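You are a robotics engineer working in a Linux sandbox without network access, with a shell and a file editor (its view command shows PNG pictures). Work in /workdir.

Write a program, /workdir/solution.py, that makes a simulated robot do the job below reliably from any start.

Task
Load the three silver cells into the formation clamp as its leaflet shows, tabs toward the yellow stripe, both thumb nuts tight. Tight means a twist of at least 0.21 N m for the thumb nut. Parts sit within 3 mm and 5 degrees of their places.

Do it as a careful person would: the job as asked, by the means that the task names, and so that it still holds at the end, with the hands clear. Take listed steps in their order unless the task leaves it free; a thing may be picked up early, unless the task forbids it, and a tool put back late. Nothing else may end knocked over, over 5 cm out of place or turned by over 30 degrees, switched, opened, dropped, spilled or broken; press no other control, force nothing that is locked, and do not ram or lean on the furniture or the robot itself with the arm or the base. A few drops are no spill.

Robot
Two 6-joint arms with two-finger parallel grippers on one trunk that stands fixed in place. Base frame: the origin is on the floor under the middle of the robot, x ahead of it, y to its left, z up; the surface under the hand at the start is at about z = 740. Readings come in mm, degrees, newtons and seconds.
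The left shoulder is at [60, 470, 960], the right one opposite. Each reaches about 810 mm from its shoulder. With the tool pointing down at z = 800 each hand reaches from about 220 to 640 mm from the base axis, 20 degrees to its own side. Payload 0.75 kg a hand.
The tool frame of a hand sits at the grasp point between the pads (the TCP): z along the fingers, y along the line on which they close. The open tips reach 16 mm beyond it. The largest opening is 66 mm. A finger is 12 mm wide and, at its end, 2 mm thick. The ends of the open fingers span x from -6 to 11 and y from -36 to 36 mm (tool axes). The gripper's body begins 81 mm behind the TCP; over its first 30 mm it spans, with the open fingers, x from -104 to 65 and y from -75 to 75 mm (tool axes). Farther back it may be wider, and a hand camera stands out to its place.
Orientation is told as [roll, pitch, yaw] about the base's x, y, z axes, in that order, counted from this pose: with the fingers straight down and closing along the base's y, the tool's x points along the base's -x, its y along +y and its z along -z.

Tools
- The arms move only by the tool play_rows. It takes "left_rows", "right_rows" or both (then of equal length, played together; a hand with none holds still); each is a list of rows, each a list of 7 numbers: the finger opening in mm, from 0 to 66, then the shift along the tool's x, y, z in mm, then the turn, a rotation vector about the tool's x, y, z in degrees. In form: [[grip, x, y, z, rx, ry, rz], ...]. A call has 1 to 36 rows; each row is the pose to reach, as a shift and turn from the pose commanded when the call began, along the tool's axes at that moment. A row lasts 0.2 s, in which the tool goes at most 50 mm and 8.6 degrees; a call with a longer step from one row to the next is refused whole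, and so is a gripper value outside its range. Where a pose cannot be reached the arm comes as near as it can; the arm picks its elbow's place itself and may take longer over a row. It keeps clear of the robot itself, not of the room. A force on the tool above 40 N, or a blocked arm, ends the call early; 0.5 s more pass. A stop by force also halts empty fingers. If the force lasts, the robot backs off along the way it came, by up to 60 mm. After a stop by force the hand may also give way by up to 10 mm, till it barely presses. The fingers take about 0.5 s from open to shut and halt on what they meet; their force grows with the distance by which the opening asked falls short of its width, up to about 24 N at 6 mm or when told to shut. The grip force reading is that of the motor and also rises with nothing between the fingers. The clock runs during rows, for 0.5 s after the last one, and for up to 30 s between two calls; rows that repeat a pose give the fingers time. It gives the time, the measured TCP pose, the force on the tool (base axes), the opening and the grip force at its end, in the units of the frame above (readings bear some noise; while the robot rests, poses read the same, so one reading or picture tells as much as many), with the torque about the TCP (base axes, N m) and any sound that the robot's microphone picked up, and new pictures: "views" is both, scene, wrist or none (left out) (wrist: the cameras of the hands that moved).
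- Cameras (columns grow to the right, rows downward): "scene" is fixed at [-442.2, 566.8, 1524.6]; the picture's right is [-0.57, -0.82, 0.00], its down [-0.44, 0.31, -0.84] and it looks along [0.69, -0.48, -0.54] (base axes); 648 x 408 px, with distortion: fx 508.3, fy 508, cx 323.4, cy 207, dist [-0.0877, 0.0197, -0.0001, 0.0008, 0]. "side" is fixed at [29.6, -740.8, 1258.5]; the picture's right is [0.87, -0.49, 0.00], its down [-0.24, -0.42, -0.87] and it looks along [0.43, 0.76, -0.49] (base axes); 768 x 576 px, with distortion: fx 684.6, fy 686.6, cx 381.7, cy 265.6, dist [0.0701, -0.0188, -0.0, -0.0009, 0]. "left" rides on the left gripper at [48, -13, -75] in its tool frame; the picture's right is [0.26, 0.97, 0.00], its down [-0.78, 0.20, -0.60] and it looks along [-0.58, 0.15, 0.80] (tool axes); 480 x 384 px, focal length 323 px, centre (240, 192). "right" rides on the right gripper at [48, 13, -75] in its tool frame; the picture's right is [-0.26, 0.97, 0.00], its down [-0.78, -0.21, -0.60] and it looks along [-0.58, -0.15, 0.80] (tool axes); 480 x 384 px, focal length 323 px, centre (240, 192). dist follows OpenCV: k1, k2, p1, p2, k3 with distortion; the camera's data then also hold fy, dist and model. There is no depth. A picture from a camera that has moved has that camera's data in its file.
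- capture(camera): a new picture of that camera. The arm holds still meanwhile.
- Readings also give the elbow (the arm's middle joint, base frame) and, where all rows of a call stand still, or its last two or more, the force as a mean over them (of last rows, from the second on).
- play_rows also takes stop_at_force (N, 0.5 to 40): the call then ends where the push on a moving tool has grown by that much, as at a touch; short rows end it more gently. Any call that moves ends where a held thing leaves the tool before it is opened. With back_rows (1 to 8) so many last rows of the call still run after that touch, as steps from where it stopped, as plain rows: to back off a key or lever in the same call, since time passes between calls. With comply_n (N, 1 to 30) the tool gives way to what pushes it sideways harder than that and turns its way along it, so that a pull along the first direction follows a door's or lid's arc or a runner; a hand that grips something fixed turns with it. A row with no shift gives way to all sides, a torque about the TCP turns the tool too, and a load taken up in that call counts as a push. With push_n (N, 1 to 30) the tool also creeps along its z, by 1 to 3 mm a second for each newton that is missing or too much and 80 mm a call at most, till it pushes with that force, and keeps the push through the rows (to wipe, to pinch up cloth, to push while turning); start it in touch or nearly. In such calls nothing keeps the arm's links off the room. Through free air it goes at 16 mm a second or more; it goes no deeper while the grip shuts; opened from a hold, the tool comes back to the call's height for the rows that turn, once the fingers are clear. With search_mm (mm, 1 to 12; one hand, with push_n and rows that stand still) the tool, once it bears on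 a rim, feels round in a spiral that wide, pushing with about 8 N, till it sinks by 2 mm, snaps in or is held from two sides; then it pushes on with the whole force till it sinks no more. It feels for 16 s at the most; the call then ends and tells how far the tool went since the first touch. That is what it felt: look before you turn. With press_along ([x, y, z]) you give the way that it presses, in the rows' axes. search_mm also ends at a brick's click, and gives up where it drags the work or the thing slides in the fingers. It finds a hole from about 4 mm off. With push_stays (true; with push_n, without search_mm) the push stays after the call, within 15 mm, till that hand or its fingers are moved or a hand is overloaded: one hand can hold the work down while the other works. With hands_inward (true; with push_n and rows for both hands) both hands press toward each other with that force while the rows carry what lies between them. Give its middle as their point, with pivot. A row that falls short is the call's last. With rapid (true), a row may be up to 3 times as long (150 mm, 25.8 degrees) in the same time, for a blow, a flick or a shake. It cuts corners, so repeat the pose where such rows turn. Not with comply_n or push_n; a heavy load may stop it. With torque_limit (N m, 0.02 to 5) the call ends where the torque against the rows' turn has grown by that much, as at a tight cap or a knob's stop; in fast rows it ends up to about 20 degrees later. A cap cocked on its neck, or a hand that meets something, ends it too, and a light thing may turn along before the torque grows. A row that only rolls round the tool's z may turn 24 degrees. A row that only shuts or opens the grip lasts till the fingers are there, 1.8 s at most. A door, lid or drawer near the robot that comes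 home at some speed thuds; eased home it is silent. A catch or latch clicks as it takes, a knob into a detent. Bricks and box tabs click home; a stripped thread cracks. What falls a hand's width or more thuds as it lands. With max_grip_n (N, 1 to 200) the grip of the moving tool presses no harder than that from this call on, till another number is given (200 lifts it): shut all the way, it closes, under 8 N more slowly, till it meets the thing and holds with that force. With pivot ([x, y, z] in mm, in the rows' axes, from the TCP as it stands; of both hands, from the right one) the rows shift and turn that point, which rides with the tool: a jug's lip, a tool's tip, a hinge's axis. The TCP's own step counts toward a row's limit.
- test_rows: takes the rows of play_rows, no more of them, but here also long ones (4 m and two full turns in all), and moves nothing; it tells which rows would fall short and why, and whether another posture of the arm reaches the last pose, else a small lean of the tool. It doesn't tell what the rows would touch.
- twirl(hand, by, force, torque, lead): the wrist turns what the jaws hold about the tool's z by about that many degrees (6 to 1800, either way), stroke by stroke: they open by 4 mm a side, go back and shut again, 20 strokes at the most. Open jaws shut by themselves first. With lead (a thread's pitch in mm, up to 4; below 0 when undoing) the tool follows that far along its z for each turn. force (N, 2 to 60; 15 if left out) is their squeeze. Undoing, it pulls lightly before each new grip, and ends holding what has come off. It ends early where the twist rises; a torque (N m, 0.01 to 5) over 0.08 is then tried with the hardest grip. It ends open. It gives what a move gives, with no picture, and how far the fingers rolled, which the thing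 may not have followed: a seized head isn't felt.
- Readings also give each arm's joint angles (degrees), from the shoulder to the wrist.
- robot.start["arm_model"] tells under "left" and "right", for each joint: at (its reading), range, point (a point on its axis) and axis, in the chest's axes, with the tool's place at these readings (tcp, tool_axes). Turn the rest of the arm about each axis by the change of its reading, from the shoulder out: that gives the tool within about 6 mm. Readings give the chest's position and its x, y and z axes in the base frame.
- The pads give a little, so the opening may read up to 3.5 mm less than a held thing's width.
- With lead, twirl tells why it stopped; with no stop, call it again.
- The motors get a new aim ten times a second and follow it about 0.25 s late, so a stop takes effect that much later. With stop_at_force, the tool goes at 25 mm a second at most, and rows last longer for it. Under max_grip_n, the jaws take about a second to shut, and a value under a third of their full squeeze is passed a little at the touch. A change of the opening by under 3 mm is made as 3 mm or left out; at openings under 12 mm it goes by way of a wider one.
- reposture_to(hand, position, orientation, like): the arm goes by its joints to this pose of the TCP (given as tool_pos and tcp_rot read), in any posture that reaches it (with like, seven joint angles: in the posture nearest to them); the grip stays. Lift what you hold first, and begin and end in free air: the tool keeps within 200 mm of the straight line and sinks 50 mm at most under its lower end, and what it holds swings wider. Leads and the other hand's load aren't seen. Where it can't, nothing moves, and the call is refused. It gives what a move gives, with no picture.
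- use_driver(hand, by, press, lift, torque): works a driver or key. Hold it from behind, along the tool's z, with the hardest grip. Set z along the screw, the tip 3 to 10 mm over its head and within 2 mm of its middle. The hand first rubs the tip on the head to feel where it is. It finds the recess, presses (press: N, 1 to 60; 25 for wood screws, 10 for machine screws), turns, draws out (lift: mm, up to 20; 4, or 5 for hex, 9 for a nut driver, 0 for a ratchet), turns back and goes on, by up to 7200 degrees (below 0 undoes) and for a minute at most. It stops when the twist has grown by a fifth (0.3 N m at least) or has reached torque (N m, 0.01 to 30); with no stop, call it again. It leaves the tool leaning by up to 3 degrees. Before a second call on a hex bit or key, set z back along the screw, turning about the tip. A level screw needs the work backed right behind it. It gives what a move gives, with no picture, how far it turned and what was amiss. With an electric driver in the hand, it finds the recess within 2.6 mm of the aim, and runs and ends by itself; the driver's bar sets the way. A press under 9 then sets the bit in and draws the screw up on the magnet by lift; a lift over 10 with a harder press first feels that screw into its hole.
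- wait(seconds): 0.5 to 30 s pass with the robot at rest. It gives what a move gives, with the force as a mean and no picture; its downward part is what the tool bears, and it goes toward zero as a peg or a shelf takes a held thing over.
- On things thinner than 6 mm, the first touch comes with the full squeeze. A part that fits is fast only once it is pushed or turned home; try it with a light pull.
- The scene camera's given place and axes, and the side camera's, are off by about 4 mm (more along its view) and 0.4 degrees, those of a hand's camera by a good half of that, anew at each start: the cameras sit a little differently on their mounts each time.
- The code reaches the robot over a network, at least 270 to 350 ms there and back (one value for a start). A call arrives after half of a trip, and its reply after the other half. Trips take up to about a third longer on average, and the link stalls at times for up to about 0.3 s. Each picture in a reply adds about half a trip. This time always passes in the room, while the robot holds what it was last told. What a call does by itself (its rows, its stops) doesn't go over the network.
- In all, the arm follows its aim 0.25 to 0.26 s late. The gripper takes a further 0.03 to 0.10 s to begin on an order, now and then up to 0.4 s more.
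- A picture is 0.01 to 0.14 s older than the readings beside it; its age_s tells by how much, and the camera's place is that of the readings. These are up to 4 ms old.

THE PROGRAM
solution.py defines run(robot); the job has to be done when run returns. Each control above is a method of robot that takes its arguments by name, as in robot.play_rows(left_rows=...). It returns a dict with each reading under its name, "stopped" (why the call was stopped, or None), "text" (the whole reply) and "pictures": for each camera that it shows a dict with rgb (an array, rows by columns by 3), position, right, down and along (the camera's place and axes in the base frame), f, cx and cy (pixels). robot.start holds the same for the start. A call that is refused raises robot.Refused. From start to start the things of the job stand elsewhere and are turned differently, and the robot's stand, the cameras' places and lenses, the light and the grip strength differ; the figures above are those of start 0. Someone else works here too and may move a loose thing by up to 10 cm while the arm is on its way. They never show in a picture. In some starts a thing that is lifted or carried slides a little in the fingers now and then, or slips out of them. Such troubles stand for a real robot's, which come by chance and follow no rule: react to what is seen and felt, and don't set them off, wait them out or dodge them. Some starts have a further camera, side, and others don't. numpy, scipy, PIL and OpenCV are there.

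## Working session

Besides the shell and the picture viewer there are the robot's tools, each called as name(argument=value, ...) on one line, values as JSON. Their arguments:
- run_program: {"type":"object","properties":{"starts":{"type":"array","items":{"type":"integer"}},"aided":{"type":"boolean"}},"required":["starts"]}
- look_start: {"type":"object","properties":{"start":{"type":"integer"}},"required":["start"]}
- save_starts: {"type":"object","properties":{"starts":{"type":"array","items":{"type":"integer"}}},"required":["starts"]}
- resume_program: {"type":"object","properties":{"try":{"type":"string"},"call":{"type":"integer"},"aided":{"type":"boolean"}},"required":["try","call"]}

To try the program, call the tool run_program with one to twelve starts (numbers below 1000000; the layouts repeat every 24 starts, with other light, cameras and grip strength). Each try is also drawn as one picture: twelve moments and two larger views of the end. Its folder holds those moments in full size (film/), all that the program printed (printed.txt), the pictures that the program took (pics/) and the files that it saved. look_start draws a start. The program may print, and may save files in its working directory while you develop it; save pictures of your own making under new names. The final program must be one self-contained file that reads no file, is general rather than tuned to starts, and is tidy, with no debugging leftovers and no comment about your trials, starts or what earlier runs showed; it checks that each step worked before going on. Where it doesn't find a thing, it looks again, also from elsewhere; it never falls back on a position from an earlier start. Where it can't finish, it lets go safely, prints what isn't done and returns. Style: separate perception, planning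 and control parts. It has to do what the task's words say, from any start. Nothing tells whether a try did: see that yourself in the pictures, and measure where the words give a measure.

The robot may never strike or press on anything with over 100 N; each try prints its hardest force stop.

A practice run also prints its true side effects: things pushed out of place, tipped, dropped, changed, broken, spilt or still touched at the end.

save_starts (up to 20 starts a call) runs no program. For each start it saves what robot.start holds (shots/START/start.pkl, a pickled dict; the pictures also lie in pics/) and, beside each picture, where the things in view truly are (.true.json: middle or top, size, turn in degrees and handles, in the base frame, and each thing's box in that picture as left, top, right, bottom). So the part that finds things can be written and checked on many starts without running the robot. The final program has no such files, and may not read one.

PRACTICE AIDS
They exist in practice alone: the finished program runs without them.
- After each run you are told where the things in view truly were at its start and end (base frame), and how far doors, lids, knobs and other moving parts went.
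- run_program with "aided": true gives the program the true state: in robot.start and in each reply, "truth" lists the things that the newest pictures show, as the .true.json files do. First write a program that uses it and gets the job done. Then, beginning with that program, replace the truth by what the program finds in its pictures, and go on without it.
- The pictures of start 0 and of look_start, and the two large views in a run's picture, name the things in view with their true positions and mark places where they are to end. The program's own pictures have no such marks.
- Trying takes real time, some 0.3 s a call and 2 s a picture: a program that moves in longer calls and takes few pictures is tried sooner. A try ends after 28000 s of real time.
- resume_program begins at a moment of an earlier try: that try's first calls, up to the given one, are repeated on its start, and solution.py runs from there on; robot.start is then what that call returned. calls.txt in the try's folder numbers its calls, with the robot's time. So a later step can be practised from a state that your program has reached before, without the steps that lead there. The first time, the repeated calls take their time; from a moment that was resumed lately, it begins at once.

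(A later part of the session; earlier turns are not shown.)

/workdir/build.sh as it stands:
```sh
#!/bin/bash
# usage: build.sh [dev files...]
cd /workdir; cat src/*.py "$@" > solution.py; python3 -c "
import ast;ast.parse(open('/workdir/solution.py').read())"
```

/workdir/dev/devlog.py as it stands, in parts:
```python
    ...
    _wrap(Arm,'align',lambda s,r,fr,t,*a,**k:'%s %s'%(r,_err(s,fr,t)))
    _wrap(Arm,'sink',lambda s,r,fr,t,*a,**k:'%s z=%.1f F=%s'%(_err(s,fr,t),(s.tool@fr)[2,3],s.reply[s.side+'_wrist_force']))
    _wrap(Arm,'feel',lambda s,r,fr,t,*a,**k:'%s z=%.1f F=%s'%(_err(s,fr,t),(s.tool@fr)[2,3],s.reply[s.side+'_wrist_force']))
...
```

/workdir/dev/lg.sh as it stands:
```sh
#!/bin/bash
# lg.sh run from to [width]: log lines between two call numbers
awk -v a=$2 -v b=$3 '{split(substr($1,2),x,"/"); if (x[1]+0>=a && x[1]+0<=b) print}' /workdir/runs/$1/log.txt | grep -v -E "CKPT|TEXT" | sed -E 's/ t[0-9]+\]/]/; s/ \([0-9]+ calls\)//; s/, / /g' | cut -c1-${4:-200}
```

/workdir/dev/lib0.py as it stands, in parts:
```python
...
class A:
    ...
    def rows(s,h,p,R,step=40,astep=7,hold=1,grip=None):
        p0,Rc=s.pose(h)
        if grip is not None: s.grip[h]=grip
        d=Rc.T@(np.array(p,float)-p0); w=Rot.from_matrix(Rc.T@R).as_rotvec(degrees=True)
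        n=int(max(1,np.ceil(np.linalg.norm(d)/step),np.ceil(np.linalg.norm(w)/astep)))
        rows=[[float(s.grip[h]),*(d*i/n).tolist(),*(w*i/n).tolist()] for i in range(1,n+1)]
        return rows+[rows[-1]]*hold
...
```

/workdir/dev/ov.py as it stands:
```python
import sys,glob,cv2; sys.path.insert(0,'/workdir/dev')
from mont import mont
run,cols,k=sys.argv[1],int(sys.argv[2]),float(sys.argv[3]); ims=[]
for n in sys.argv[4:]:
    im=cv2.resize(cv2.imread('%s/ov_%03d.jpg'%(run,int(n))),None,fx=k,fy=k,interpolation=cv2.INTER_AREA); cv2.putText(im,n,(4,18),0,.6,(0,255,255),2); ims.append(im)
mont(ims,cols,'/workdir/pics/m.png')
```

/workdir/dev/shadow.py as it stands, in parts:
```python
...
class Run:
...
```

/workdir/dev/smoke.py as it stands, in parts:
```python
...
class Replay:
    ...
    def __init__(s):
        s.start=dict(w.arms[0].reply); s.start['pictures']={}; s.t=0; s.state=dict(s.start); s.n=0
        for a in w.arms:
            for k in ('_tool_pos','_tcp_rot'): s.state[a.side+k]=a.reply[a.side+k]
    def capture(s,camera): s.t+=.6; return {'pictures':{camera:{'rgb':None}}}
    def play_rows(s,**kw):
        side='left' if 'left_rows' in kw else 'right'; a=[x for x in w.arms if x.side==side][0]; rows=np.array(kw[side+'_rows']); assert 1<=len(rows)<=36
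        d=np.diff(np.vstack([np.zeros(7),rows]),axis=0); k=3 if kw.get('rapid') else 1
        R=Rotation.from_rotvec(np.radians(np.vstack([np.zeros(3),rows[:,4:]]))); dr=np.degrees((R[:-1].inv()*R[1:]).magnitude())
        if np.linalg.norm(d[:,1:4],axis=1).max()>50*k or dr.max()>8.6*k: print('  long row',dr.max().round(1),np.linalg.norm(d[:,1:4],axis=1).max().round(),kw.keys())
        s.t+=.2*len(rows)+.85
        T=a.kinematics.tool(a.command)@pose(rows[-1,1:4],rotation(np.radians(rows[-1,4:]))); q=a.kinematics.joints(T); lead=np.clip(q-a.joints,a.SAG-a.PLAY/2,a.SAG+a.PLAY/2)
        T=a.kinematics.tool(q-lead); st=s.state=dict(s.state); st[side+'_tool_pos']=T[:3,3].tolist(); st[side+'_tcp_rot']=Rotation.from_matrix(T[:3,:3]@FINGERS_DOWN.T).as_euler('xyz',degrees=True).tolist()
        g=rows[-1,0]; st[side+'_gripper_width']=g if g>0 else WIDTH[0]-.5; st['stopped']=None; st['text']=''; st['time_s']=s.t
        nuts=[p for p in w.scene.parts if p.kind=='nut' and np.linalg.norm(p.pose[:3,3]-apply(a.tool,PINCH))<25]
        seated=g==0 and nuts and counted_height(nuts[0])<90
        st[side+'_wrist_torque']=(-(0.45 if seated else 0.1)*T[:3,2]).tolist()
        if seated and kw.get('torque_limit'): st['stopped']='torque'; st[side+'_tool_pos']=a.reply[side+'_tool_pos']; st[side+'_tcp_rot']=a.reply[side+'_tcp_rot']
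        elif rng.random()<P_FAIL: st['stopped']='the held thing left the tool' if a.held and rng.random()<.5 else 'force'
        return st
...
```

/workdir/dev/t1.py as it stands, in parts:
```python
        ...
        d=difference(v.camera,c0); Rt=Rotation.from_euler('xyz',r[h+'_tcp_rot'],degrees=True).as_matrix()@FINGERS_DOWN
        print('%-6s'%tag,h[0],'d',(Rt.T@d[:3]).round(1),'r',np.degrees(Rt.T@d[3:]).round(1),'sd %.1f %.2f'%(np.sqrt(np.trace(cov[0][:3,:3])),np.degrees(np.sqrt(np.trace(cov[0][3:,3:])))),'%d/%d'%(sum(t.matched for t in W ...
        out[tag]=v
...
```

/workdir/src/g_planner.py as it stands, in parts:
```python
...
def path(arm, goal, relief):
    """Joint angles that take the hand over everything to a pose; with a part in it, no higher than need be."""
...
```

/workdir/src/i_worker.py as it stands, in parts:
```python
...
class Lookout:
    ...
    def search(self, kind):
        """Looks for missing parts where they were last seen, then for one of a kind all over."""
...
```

```bash
cd /workdir && cat dev/shadow.py | head -60; cat > dev/calls.py <<'E'
import sys; sys.path.insert(0,'/workdir/dev')
from shadow import *
R=Run(sys.argv[1])
for i in range(int(sys.argv[2]),int(sys.argv[3])+1):
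    nm,kw,res=R.log[i]
    if nm=='capture': print(i,'capture'); continue
    side='left' if 'left_rows' in kw else 'right'; rows=kw[side+'_rows']
    print(i,side,len(rows),np.round(rows[-1],1).tolist(),{k:(np.round(v,2).tolist()) for k,v in kw.items() if 'rows' not in k},'pos',res[side+'_tool_pos'],'rot',res[side+'_tcp_rot'],'F',res[side+'_wrist_force'],'open',res[side+'_gripper_width'],'q',res[side+'_joint angles'],res['stopped'])
    if len(sys.argv)>4 and ('push_n' in kw or res['stopped']): print('    ',res['text'][:700].replace('\n',' | '))
E
./build.sh; python3 dev/calls.py 038_start89 672 691 1; python3 dev/ov.py runs/038_start89 3 0.8 192 193 194 195 196 197
```

```text
"""Feeds a run's logged replies to a restored worker (no decisions)."""
import sys,pickle,glob,io,zlib,numpy as np,cv2
sys.path.insert(0,'/workdir'); np.set_printoptions(suppress=True,linewidth=160,precision=2)
import solution as S
from solution import *
def fp(T): return '(%.1f %.1f %.1f y%.1f t%.1f)'%(*T[:3,3],yaw_of(T),tilt_of(T))
def upgrade(w):
    sc=w.scene
    if hasattr(sc,'tiers'): sc.tiers=sc.tiers.astype(np.float32); return
    if not hasattr(sc,'clutter') or not hasattr(sc.clutter,'looks'): sc.clutter=Clutter(); sc.tiers=Relief([sc.board]).heights[None]; return
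    sc.clutter.table=None; sc.tiers=np.maximum(sc.clutter.tiers(),np.maximum(Relief([sc.board]).heights,trunk_heights(w.arms[0])))
class Run:
    def __init__(s,run):
        s.dir='/workdir/runs/'+run; s.log=pickle.load(open(s.dir+'/calls.pkl','rb'))
        s.pics=[p for p in sorted(glob.glob(s.dir+'/pics/*.png')+glob.glob(s.dir+'/pics/*.jpg'),key=lambda p:int(p.split('/')[-1].split('_')[0])) if not p.split('/')[-1].startswith('000')]
        s.n={}; k=0
        for i,(n,kw,res) in enumerate(s.log):
            if n=='capture': s.n[i]=k; k+=1
        s.pics=s.pics[-k:] or [p for p in sorted(glob.glob(s.dir+'/raw/*')) if not p.split('/')[-1].startswith('000') and not p.endswith('json')][-k:]
    def picture(s,i):
        side=s.log[i][1]['camera']; p=dict(s.log[i][2]['pictures'][side]); p['rgb']=(cv2.imread(s.pics[s.n[i]]) if s.pics else s.from_overlay(s.n[i]+1))[:,:,::-1].copy(); return side,p
    def from_overlay(s,k):
        im=cv2.imread(s.dir+'/ov_%03d.jpg'%k); return cv2.resize(cv2.medianBlur(im,7),None,fx=.5,fy=.5,interpolation=cv2.INTER_AREA)
    def restore(s,n):
        class U(pickle.Unpickler):
            def persistent_load(u,p): return None if p=='robot' else getattr(S,p)
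        w=U(io.BytesIO(zlib.decompress(open(s.dir+'/ck_%04d.bin'%n,'rb').read()))).load(); upgrade(w); return w
    def feed(s,w,a,b,after=None):
        for i in range(a+1,b+1):
            n,kw,res=s.log[i]
            if n=='capture':
                side,p=s.picture(i); arm=[x for x in w.arms if x.side==side][0]; v=w.scene.observe(arm,p)
                if after: after(i,arm,v)
            else:
                for arm in w.arms:
                    if arm.side+'_rows' in kw: arm.read(res)
672 right 4 [0.0, 1.3, 0.6, 2.7, -0.3, 0.3, 0.6] {} pos [490.3, -95.7, 874.7] rot [-0.5, -1.3, 71.3] F [-9.4, -7.4, -0.2] open 29.0 q [40.9, 49.8, 0.0, 46.7, 0.2, 82.2, -30.4] None
673 right 4 [0.0, -1.9, -0.0, -2.5, -0.0, -0.5, -0.2] {} pos [491.1, -94.8, 874.1] rot [-0.5, -1.5, 71.3] F [-2.3, -2.0, -0.4] open 29.0 q [40.9, 49.9, 0.0, 46.6, 0.3, 82.0, -30.4] None
674 right 4 [0.0, -0.5, 0.7, -2.1, -0.2, -0.1, -0.1] {} pos [489.3, -94.9, 875.0] rot [-0.1, -1.4, 71.2] F [-5.6, -3.1, -0.5] open 29.0 q [40.9, 49.9, 0.0, 46.3, 0.6, 82.6, -30.4] None
675 right 24 [0.0, -0.1, -0.4, 9.7, 0.0, 0.0, -0.1] {} pos [491.2, -93.2, 868.4] rot [-0.2, -1.8, 71.4] F [-7.7, -6.5, -0.7] open 29.0 q [40.9, 50.4, 0.0, 46.8, 0.7, 81.2, -30.7] None
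676 capture
677 right 3 [0.0, -0.0, -0.0, -0.0, 0.0, -0.0, -0.0] {'push_n': 4, 'search_mm': 3.5, 'press_along': [0.06, 0.02, 1.0]} pos [489.7, -94.7, 865.0] rot [-0.7, -3.9, 72.8] F [-10.6, -4.5, 5.1] open 28.0 q [40.6, 47.9, 0.0, 52.2, 1.5, 76.2, -32.5] None
     time_s: 1535.0 | left_tool_pos: [298.0, 387.5, 1025.7] | left_tcp_rot: [1.1, -1.3, -1.4] | left_wrist_force: [0.1, -0.3, 0.1] | left_mean force: [0.21, -0.12, 0.06] | left_wrist_torque: [-0.04, 0.0, 0.01] | left_gripper_width: 46.2 | left_grip_force: 0.0 | left_joint angles: [20.3, -20.4, 0.0, 117.4, -1.4, 82.2, 19.0] | left_elbow: [14.2, 487.0, 1262.0] | right_tool_pos: [489.7, -94.7, 865.0] | right_tcp_rot: [-0.7, -3.9, 72.8] | right_wrist_force: [-10.6, -4.5, 5.1] | right_mean force: [-0.58, 0.43, 7.08] | right_wrist_torque: [0.23, -0.25, -0.02] | right_gripper_width: 28.0 | right_grip_force: 30.2 | right_joint angles: [40.6, 47.9, 0.0, 52.2, 1.5, 76.2, -32.5] | right_elbow: [259.0, -299.0, 1116.9] | right joints allow a turn
678 capture
679 right 25 [0.0, 0.6, -1.2, 4.6, 6.4, -0.5, 59.7] {'torque_limit': 0.25} pos [493.5, -98.0, 865.7] rot [-1.8, -6.2, 12.9] F [-9.8, -6.2, 8.6] open 28.0 q [42.2, 47.2, 0.0, 53.5, -4.7, 74.8, 30.5] None
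680 right 2 [0.0, 0.3, -0.3, 0.0, 0.0, 0.1, -0.1] {} pos [493.5, -98.0, 865.6] rot [-1.8, -6.2, 12.8] F [3.8, 6.2, 12.5] open 28.0 q [42.2, 47.2, 0.0, 53.5, -4.8, 74.8, 30.5] None
681 right 3 [44.0, 0.0, 0.0, 0.0, -0.0, 0.0, 0.0] {} pos [494.1, -104.1, 856.8] rot [-2.8, -5.4, 12.7] F [0.9, 2.4, 6.4] open 44.4 q [41.9, 47.8, 0.0, 54.1, -5.2, 74.8, 30.6] None
682 right 6 [44.0, -5.4, -6.8, -34.5, 0.2, -0.1, -0.0] {} pos [483.7, -111.0, 859.4] rot [-4.9, -1.7, 12.8] F [-20.3, -14.9, -17.2] open 44.8 q [42.1, 48.3, 0.0, 52.5, -5.1, 80.1, 30.2] None
683 capture
684 right 34 [46.0, -2.6, 3.0, -20.8, 4.3, 1.6, 179.9] {} pos [497.4, -109.9, 905.8] rot [2.8, 1.5, -168.6] F [-15.6, -12.7, -2.0] open 47.2 q [40.6, 49.5, 0.0, 41.3, -3.2, 89.2, -150.8] None
685 right 2 [46.0, 0.0, -0.0, 0.5, 0.0, 0.0, -0.4] {} pos [499.4, -109.9, 905.8] rot [2.9, 2.0, -168.2] F [0.3, 1.7, 2.5] open 47.2 q [40.6, 49.5, 0.0, 41.3, -3.5, 88.8, -151.2] None
686 right 3 [46.0, 0.1, -0.0, 0.0, 0.0, -0.0, 6.0] {} pos [500.1, -109.2, 904.5] rot [2.5, 2.4, -173.6] F [6.1, 5.8, 2.6] open 47.2 q [40.6, 49.5, 0.0, 41.6, -3.5, 88.3, -145.8] None
687 right 3 [46.0, 0.0, 0.0, 0.0, -0.0, 0.0, 6.0] {} pos [498.6, -110.8, 901.1] rot [2.7, 2.2, -179.4] F [-6.2, -5.7, -1.3] open 47.2 q [40.6, 49.5, 0.0, 42.2, -3.5, 88.2, -140.0] None
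688 right 3 [46.0, 0.0, 0.0, 0.0, -0.0, 0.0, 6.0] {} pos [497.8, -111.2, 901.3] rot [2.5, 2.3, 174.4] F [-11.1, -8.9, -2.1] open 47.2 q [40.6, 49.5, 0.0, 42.2, -3.5, 88.5, -133.7] None
689 right 3 [46.0, -0.0, -0.0, -0.0, 0.0, -0.0, -18.0] {} pos [498.5, -110.3, 901.8] rot [2.9, 1.7, -168.2] F [-4.6, -2.3, 0.0] open 47.2 q [40.6, 49.5, 0.0, 42.1, -3.4, 88.3, -151.2] None
690 capture
691 right 7 [46.0, -9.8, -10.1, 35.2, -0.0, -1.3, -1.4] {} pos [492.4, -106.5, 871.3] rot [3.0, 0.9, -167.0] F [-8.6, -7.2, 1.1] open 47.2 q [41.2, 50.3, 0.0, 46.4, -3.1, 83.8, -151.5] None
```

View /workdir/pics/m.png

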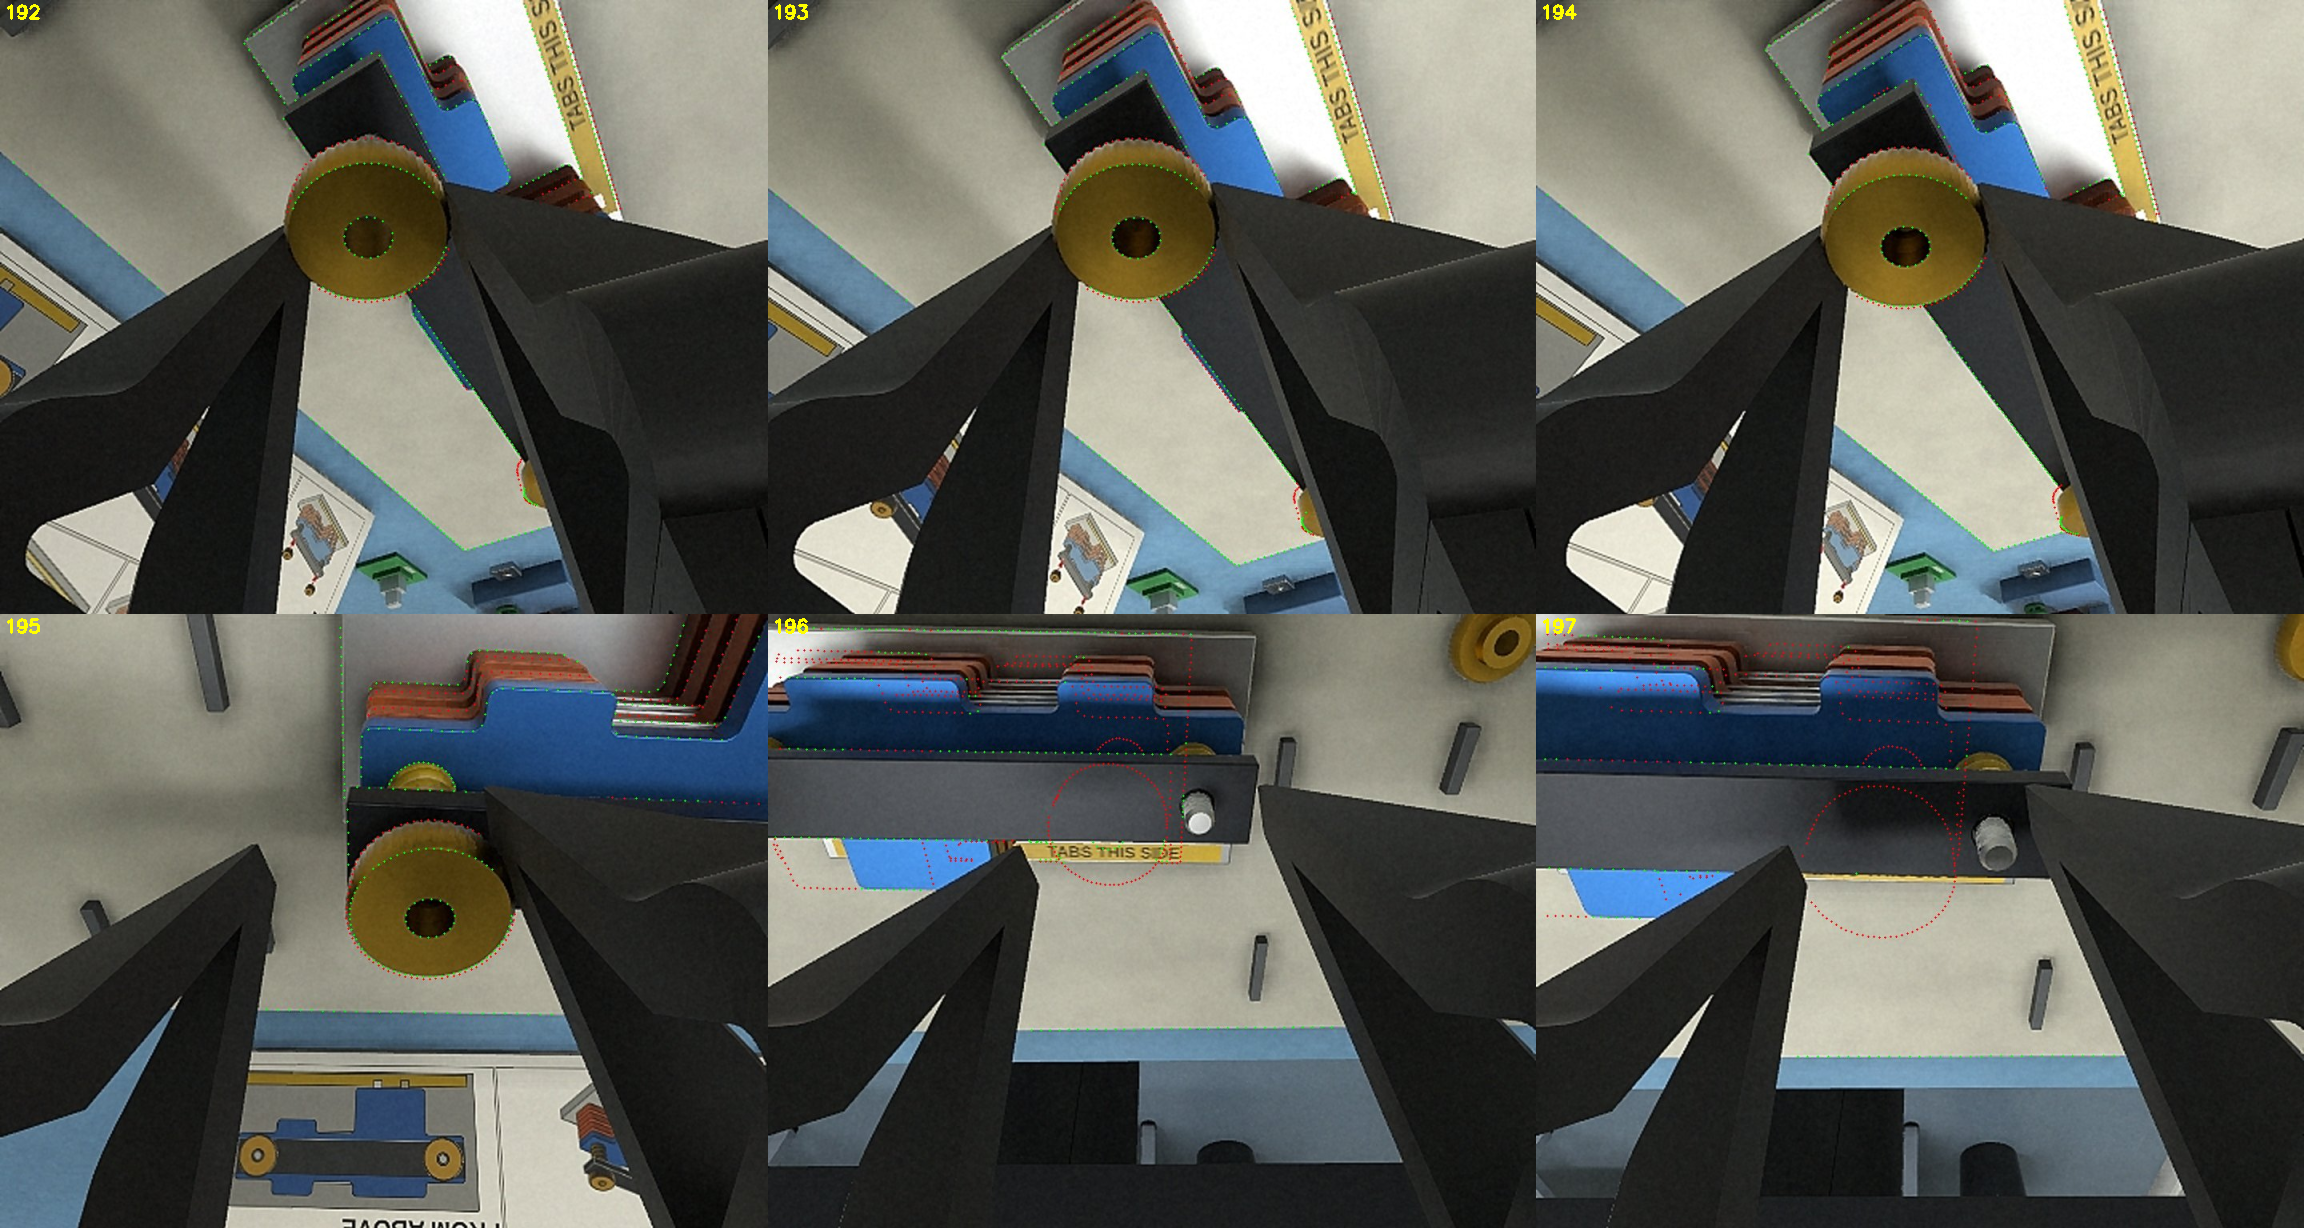

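```bash
cd /workdir && for s in 85 91; do echo == $s; for n in $(grep "not on its post" runs/038_start$s/log.txt | sed -E 's/^\[([0-9]+).*/\1/' | head -2); do dev/lg.sh 038_start$s $((n-8)) $((n+1)) 200; echo; done; done; cat dev/devlog.py | head -80
```

```text
== 85
[424/143] align True [-0.3 0.0 -1.2] [-0.0 0.1 -0.2]
[425/143] feel [1.9 -0.1 1.2] [-0.2 -0.2 0.5] z=99.2 F=[-0.5 0.5 2.1]
[426/144]   held 62/73 change [0.4 0.1 -0.1] [0.0 1.2 0.0] open 29.0
[426/144] look l (4 68 108) corr 0.1 0.0 0.1 bas 91/120 pla 49/50 bar 40/40 nut 62/73 | bas(0.1 0.6 -0.0 y-0.3 t0.1) pla(0.2 0.2 51.6 y-0.2 t0.2) bar(0.4 0.5 86.9 y-0.2 t0.5) nut(2.7 70.2 99.5 y30.2 t
[427/144] screw (60 15)[0.25] -> 60 False tips [-0.2 -2.6 7.4] tw=0.15 open 29.0
[429/144] set_grip (44.0,) -> 43.9 f=0.0
[430/144] glide [1.8 -0.5 -2.3] [0.0 -0.2 0.0]
[431/145] look l (6 67 135) corr 0.9 0.1 0.1 boa 25/25 bas 86/99 pla 52/53 bar 32/34 nut 37/93 | bas(0.1 0.4 -0.0 y-0.4 t0.1) pla(0.2 0.2 51.6 y-0.2 t0.2) bar(0.1 0.5 86.9 y-0.2 t0.5)
[431/145] !!! SETBACK a nut is not on its post
[432/145] set_grip (np.float64(44.0),) -> 43.9 f=0.1

== 91
[816/193] glide [-0.3 -0.6 -0.9] [-0.0 0.3 0.2]
[817/194] look l (-0 71 98) corr 0.3 -0.1 0.1 boa 50/50 bas 46/57 pla 49/49 bar 25/28 nut 84/93 | bas(0.1 -0.7 -0.4 y-0.3 t0.5) pla(0.0 -0.8 52.0 y-0.0 t0.2) nut(-0.1 70.2 92.8 y-0.0 t0.1)
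[817/194] align True [-0.4 0.9 -0.7] [-0.0 0.3 0.2]
[818/194] set_grip (0 200) -> 28.3 f=32.9
[819/194] screw (80.0 38)[0.13] -> 80 False tips [0.9 -0.1 4.2] tw=0.19 open 28.3
[820/194] screw (80.0 38)[0.13] -> 80 False tips [0.1 -1.4 3.8] tw=0.18 open 28.3
[821/194] screw (80.0 38)[0.13] -> 80 False tips [-1.3 -0.9 3.5] tw=0.25 open 28.3
[822/194] set_grip (46.0,) -> 46.2 f=0.1
[823/194] swing_back 240 h=92.1 tips [-36.0 -33.1 -1.1]
[824/195] look l (-37 36 92) corr -0.4 -0.7 0.8 boa 60/60 bas 35/52 pla 54/55 bar 26/26 | bas(-0.4 -0.5 -0.4 y-0.6 t0.5) pla(-0.2 -0.7 51.9 y-0.2 t0.2) bar(-0.0 -0.3 83.1 y-0.2 t1.0)
[824/195] !!! SETBACK a nut is not on its post

[845/200] align True [0.1 1.3 -1.8] [1.3 -0.5 -0.1]
[846/200] set_grip (0 200) -> 28.8 f=33.0
[847/200] screw (80.0 38)[0.13] -> 80 False tips [0.6 0.5 3.5] tw=0.30 open 28.8
[848/200] screw (80.0 38)[0.13] -> 80 False tips [-0.2 -1.4 3.0] tw=0.27 open 28.8
[849/200] STOPPED play_rows stopped in row 11 (left hand): the torque grew by the amount asked; the commanded pose is now the measured one
[849/200] !!! SETBACK the left arm was stopped: stopped in row 11 (left hand): the torque grew by the amount asked; the commanded pose is now the measured one
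[849/200] screw (80.0 38)[0.13] -> 62 True tips [-1.7 -0.3 3.5] tw=-0.22 open 28.6
[850/200] set_grip (46.0,) -> 45.4 f=0.0
[851/200] swing_back 221 h=91.4 tips [-31.7 -28.6 0.6]
[852/201] look l (-33 41 92) corr -1.0 -1.2 -0.3 boa 57/57 bas 33/55 pla 49/54 bar 0/26 | bas(-1.5 -0.2 0.0 y-1.0 t0.3) pla(0.5 -0.5 51.7 y-0.7 t0.2)
[852/201] !!! SETBACK a nut is not on its post

import pickle as _pickle, time as _time, traceback as _tb
_OUT=open('log.txt','w',buffering=1)
def dlog(*a):
    print('[%d/%d t%d]'%(len(ROBOT.log)-1,ROBOT.npic,ROBOT.log[-1][2].get('time_s',0)),*a,file=_OUT)
def fp(T):
    return '(%.1f %.1f %.1f y%.1f t%.1f)'%(*T[:3,3],yaw_of(T),tilt_of(T))
def overlay(view,things,k=2):
    im=cv2.resize(np.ascontiguousarray(view.rgb[:,:,::-1].astype(np.uint8)),None,fx=k,fy=k,interpolation=cv2.INTER_CUBIC)
    eye=view.camera[:3,3]
    for t in things:
        for s in t.solids:
            l,_,_=s.visible_edges(apply(inverse(t.pose),eye)); X=apply(t.pose,l)
            if not len(X): continue
            ok=~hidden(X,eye,things,t)&view.shows(view.project(X))&(apply(inverse(view.camera),X)[:,2]>20)
            for p in view.project(X[ok]): cv2.circle(im,(int((p[0]+.5)*k),int((p[1]+.5)*k)),1,(0,0,255),-1)
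        e=t.expected; m=match_edges(view,t,things,2.5); t.expected=e
        if len(m):
            r,b,_=edge_equations(view,t,m); ok=np.abs(r)<1.25*np.hypot(1,MODEL_ERROR*np.linalg.norm(b[:,:3],axis=1))
            for p in view.project(apply(t.pose,m[ok,:3])): cv2.circle(im,(int((p[0]+.5)*k),int((p[1]+.5)*k)),1,(0,255,0),-1)
    return im
class _Logged:
    def __init__(s,r): s._r=r; s.start=r.start; s.Refused=r.Refused; s.log=[('start',{},s._pack(r.start))]; s.npic=0
    def _pack(s,d):
        d=dict(d); d['pictures']={c:{**p,'rgb':None} for c,p in d.get('pictures',{}).items() if c in('left','right')}; return d
    def __getattr__(s,n):
        def call(**kw):
            try: res=getattr(s._r,n)(**kw)
            except s.Refused as e: s.log.append((n,kw,{'refused':str(e)})); raise
            s.log.append((n,kw,s._pack(res))); s.npic+=n=='capture'
            if res.get('stopped'): dlog('STOPPED',n,res['stopped'])
            ex=[l for l in res.get('text','').split('\n') if not l.startswith(('stops so far','time_s','left_','right_','chest','left joints','right joints')) and n!='capture']
            if ex: dlog('TEXT',n,' | '.join(ex)[:600])
            return res
        return call
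if 'Worker' in globals():
    _observe=Scene.observe
    def _obs(self,arm,picture,*a,**k):
        pred=arm.calibration.true_tool(arm.reading); v=_observe(self,arm,picture,*a,**k); d=difference(arm.tool,pred)
        dlog('look',arm.side[0],'(%.0f %.0f %.0f)'%tuple(apply(arm.tool,PINCH)),'corr %.1f %.1f %.1f'%tuple(d[:3]),' '.join('%s %d/%d'%(t.kind[:3],t.matched,t.expected) for t in self.things if t.expected>15),'|',' '.join(t.kind[:3]+fp(t.pose) for t in self.things[1:] if (t is arm.held or t.placed or t is self.base) and t.matched>25))
        if SAVE: cv2.imwrite('ov_%03d.jpg'%ROBOT.npic,overlay(self.view(arm,picture,v.camera),self.things),[cv2.IMWRITE_JPEG_QUALITY,85])
        return v
    Scene.observe=_obs
    _discover=Scene.discover
    def _disc(self,*a,**k):
        old=list(self.parts); t=_time.process_time(); r=_discover(self,*a,**k)
        dlog('discover %.1fs'%(_time.process_time()-t),' '.join('%s%s %d/%d'%(p.kind,fp(p.pose),p.matched,p.expected) for p in self.parts if p not in old)); return r
    Scene.discover=_disc
    def _wrap(cls,name,fmt):
        f=getattr(cls,name)
        def g(self,*a,**k):
            n=len(ROBOT.log); r=f(self,*a,**k); dlog(name,fmt(self,r,*a,**k),'(%d calls)'%(len(ROBOT.log)-n)); return r
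        setattr(cls,name,g)
    def _err(arm,frame,target):
        d=-difference(target,arm.tool@frame); return '%s %s'%(d[:3].round(1).tolist(),np.degrees(d[3:]).round(1).tolist())
    _wrap(Arm,'align',lambda s,r,fr,t,*a,**k:'%s %s'%(r,_err(s,fr,t)))
    _wrap(Arm,'sink',lambda s,r,fr,t,*a,**k:'%s z=%.1f F=%s'%(_err(s,fr,t),(s.tool@fr)[2,3],s.reply[s.side+'_wrist_force']))
    _wrap(Arm,'feel',lambda s,r,fr,t,*a,**k:'%s z=%.1f F=%s'%(_err(s,fr,t),(s.tool@fr)[2,3],s.reply[s.side+'_wrist_force']))
    _wrap(Arm,'glide',lambda s,r,g,*a,**k:_err(s,TIPS,g@TIPS))
    _wrap(Worker,'recover',lambda s,r,*a:'!!! recovered')
    _wrap(Arm,'screw',lambda s,r,c,*a,**k:'%s%s -> %.0f %s tips %s tw=%.2f open %.1f'%(a,list(k.values()),*r,((s.tool@TIPS)[:3,3]-c).round(1).tolist(),s.twist,s.opening))
    _wrap(Worker,'swing_back',lambda s,r,arm,nut,d:'%.0f h=%.1f tips %s'%(d,counted_height(nut),((arm.tool@TIPS)[:3,3]-nut.pose[:3,3]).round(1).tolist()))
    _wrap(Arm,'idle_twist',lambda s,r:'%.3f'%r)
    _wrap(Worker,'tighten',lambda s,r,arm,nut,*a:'net %.2f'%nut.twist)
    _wr=Arm.wring
    def _wring(self,c,e):
        n=len(ROBOT.log); t0=(self.tool@TIPS)[:3,3]; r=_wr(self,c,e)
        dlog('wring',[round(-float(np.dot(x[2][self.side+'_wrist_torque'],self.reading[:3,2])),2) for x in ROBOT.log[n:]],'open',[x[2][self.side+'_gripper_width'] for x in ROBOT.log[n:]],'tips',(t0-c).round(1).tolist(),((self.tool@TIPS)[:3,3]-c).round(1).tolist()); return r
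    Arm.wring=_wring
    _wrap(Worker,'find_clamp',lambda s,r:'!!! '+fp(s.scene.base.pose))
    _work=Worker.work
    def _wk(self):
        try: _work(self)
        except Exception: dlog(_tb.format_exc()); raise
    Worker.work=_wk
    _sf=stroke_for
    def stroke_for(*a):
        r=_sf(*a); dlog('stroke_for',r and (r[0].side,fp(r[1]),r[2])); return r
    _wd=Worker.wind
    def _wind(self,*a): ckpt(self,'wind'); r=_wd(self,*a); dlog('=== wind',a[0].twist); return r
    Worker.wind=_wind
```

```bash
cd /workdir && python3 dev/calls.py 038_start91 808 826 1 | cut -c1-330; python3 dev/calls.py 038_start91 846 853 | cut -c1-330; grep -h swing_back runs/03[678]_*/log.txt | python3 -c "
import sys,re,numpy as np
a=np.array([[float(x) for x in re.search(r'tips \[(.*?)\]',l).group(1).split(',')] for l in sys.stdin]); d=np.hypot(a[:,0],a[:,1]); print(len(d),np.percentile(d,[50,90,99,99.9]),np.sort(d)[-8:], np.percentile(a[:,2],[0.1,1,50,99,99.9]))"; grep -n TEXT runs/038_start91/log.txt | tail -5 | cut -c1-500
```

```text
808 right 7 [46.0, -9.0, -0.4, -52.0, 0.9, -1.4, 0.6] {} pos [485.4, -51.0, 895.4] rot [0.8, -8.3, 74.6] F [-0.6, -0.5, -5.7] open 46.5 q [42.9, 52.3, 0.0, 38.3, 5.0, 82.8, -32.1] None
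809 right 18 [46.0, 352.9, 85.5, -176.2, 9.2, 8.6, 75.1] {} pos [302.7, -388.9, 1024.1] rot [-1.5, -1.7, -0.9] F [7.7, 3.9, 3.5] open 46.5 q [20.1, -19.7, 0.0, 117.2, -2.1, 81.5, 21.3] None
810 left 22 [46.0, -164.0, -302.1, 153.7, -1.5, 1.5, -105.0] {} pos [482.7, 92.7, 880.1] rot [-0.9, -0.3, 107.0] F [-14.5, 13.2, -1.4] open 46.2 q [42.1, 49.6, 0.0, 46.0, -0.9, 84.1, 149.1] None
811 left 3 [46.0, 0.2, -0.0, -0.0, 0.0, 0.0, 6.0] {} pos [482.4, 92.2, 879.6] rot [-0.6, -0.6, 101.5] F [-15.0, 13.5, -1.1] open 46.2 q [42.1, 50.1, 0.0, 45.2, -0.8, 84.8, 143.7] None
812 left 3 [46.0, 0.0, 0.0, 0.0, -0.0, 0.0, 6.0] {} pos [483.2, 91.5, 879.5] rot [-0.7, -0.6, 95.7] F [-4.6, 6.5, 0.5] open 46.2 q [42.1, 50.2, 0.0, 44.9, -0.9, 84.8, 137.8] None
813 left 3 [46.0, 0.0, 0.0, 0.0, -0.0, 0.0, 6.0] {} pos [483.1, 91.9, 874.7] rot [-0.7, -0.7, 89.7] F [6.7, -5.5, 1.1] open 46.2 q [42.1, 50.3, 0.0, 45.8, -1.0, 83.8, 131.9] None
814 left 3 [46.0, -0.0, -0.0, -0.0, 0.0, -0.0, -18.0] {} pos [483.0, 92.0, 875.0] rot [-0.9, -0.5, 106.9] F [6.4, -5.3, 1.5] open 46.2 q [42.1, 50.3, 0.0, 45.7, -1.0, 83.9, 149.1] None
815 capture
816 left 5 [46.0, -0.0, 0.0, 10.8, 0.9, 0.9, 0.4] {} pos [483.1, 91.5, 861.3] rot [-1.2, 0.0, 107.0] F [11.1, -8.7, 1.1] open 46.2 q [42.2, 50.3, 0.0, 48.4, -1.0, 80.7, 149.2] None
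817 capture
818 left 4 [0.0, -0.0, 0.0, 0.0, 0.0, 0.0, -0.0] {} pos [483.5, 91.7, 861.2] rot [-1.4, 0.0, 106.9] F [12.5, -10.4, 1.0] open 28.3 q [42.2, 50.2, 0.0, 48.5, -1.1, 80.5, 149.2] None
819 left 15 [0.0, 3.4, -5.1, 11.7, -1.1, -0.1, 80.0] {'torque_limit': 0.13} pos [489.3, 88.9, 860.6] rot [-0.2, -1.2, 27.0] F [-14.2, 12.6, 1.8] open 28.3 q [41.9, 52.4, 0.0, 44.4, -1.0, 82.6, 69.1] None
820 left 15 [0.0, 5.0, -3.9, 0.8, -0.2, -0.1, 80.1] {'torque_limit': 0.13} pos [487.8, 82.8, 860.3] rot [1.1, -0.4, -52.8] F [9.2, -8.5, 8.6] open 28.3 q [42.5, 53.5, 0.0, 42.3, -1.0, 83.6, -10.2] None
821 left 15 [0.0, 3.0, -4.0, -11.0, -0.8, -0.7, 79.8] {'torque_limit': 0.13} pos [481.4, 83.3, 860.1] rot [1.0, 1.1, -132.7] F [3.3, -1.9, 0.3] open 28.3 q [42.9, 51.2, 0.0, 46.7, -1.1, 81.0, -89.7] None
822 left 3 [46.0, 0.0, 0.0, 0.0, 0.0, 0.0, 0.0] {} pos [480.6, 84.6, 860.1] rot [0.5, 1.2, -132.9] F [2.1, -1.6, -2.4] open 46.2 q [42.9, 51.2, 0.0, 46.7, -1.3, 81.5, -89.8] None
846 left 4 [0.0, -0.0, 0.0, 0.0, -0.0, -0.0, -0.0] {} pos [484.0, 91.8, 859.5] rot [-2.4, -1.1, 107.1] F [2.8, -1.4, -0.3] open 28.8 q [42.6, 51.0, 0.0, 47.4, -2.6, 81.4, 150.1] None
847 left 15 [0.0, 1.9, -10.8, -4.1, 2.4, 1.7, 79.9] {'torque_limit': 0.13} pos [488.7, 90.0, 859.2] rot [-1.6, -2.5, 27.5] F [-13.9, 11.1, -8.7] open 28.8 q [42.2, 50.2, 0.0, 48.9, -1.8, 78.6, 69.9] None
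848 left 15 [0.0, 4.2, -1.5, 5.8, 1.4, 2.4, 79.5] {'torque_limit': 0.13} pos [487.6, 83.7, 858.7] rot [-0.1, -1.6, -52.1] F [11.7, -12.4, 4.3] open 28.8 q [42.0, 52.2, 0.0, 45.2, 0.4, 81.1, -10.3] None
849 left 15 [0.0, 2.9, -12.2, 0.4, 1.6, 1.9, 80.3] {'torque_limit': 0.13} pos [482.7, 83.9, 859.1] rot [-0.3, -0.4, -114.0] F [-3.2, 2.7, -0.2] open 28.6 q [42.2, 52.9, 0.0, 43.8, 0.5, 83.5, -71.8] stopped in row 11 (left hand): the torque grew by the amount asked; the commanded pose is now the measured one
850 left 3 [46.0, 0.0, 0.0, 0.0, -0.0, 0.0, -0.0] {} pos [482.5, 84.8, 859.1] rot [-0.5, -0.2, -113.6] F [-5.1, 4.5, -1.7] open 45.4 q [42.2, 52.9, 0.0, 43.8, 0.3, 83.8, -71.5] None
1475 [ 1.8         3.50627444  6.75962229 31.3202758 ] [12.3239604  13.74408964 14.08012784 14.79898645 14.85530208 18.69786084
 42.69484746 48.90408981] [-17.6682  -2.052    5.5     11.378   15.4578]
745:[768/190 t1774] TEXT play_rows stopped in row 4 (right hand): the torque grew by the amount asked; the commanded pose is now the measured one
797:[849/200 t1945] TEXT play_rows stopped in row 11 (left hand): the torque grew by the amount asked; the commanded pose is now the measured one
818:[874/206 t1999] TEXT play_rows stopped in row 3 (left hand): the torque grew by the amount asked; the commanded pose is now the measured oneTraceback (most recent call last):
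  File "/workdir/dev/calls.py", line 8, in <module>
    print(i,side,len(rows),np.round(rows[-1],1).tolist(),{k:(np.round(v,2).tolist()) for k,v in kw.items() if 'rows' not in k},'pos',res[side+'_tool_pos'],'rot',res[side+'_tcp_rot'],'F',res[side+'_wrist_force'],'open',res[side+'_gripper_width'],'q',res[side+'_joint angles'],res['stopped'])
                                                             ~~~~~~~~^^^^^
    return _wrapfunc(a, 'round', decimals=decimals, out=out)
    return _wrapit(obj, method, *args, **kwds)
    result = getattr(arr, method)(*args, **kwds)
numpy._core._exceptions._UFuncOutputCastingError: Cannot cast ufunc 'multiply' output from dtype('float64') to dtype('bool') with casting rule 'same_kind'
Traceback (most recent call last):
  File "/workdir/dev/calls.py", line 8, in <module>
    print(i,side,len(rows),np.round(rows[-1],1).tolist(),{k:(np.round(v,2).tolist()) for k,v in kw.items() if 'rows' not in k},'pos',res[side+'_tool_pos'],'rot',res[side+'_tcp_rot'],'F',res[side+'_wrist_force'],'open',res[side+'_gripper_width'],'q',res[side+'_joint angles'],res['stopped'])
                                                             ~~~~~~~~^^^^^
numpy._core._exceptions._UFuncOutputCastingError: Cannot cast ufunc 'multiply' output from dtype('float64') to dtype('bool') with casting rule 'same_kind'
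```

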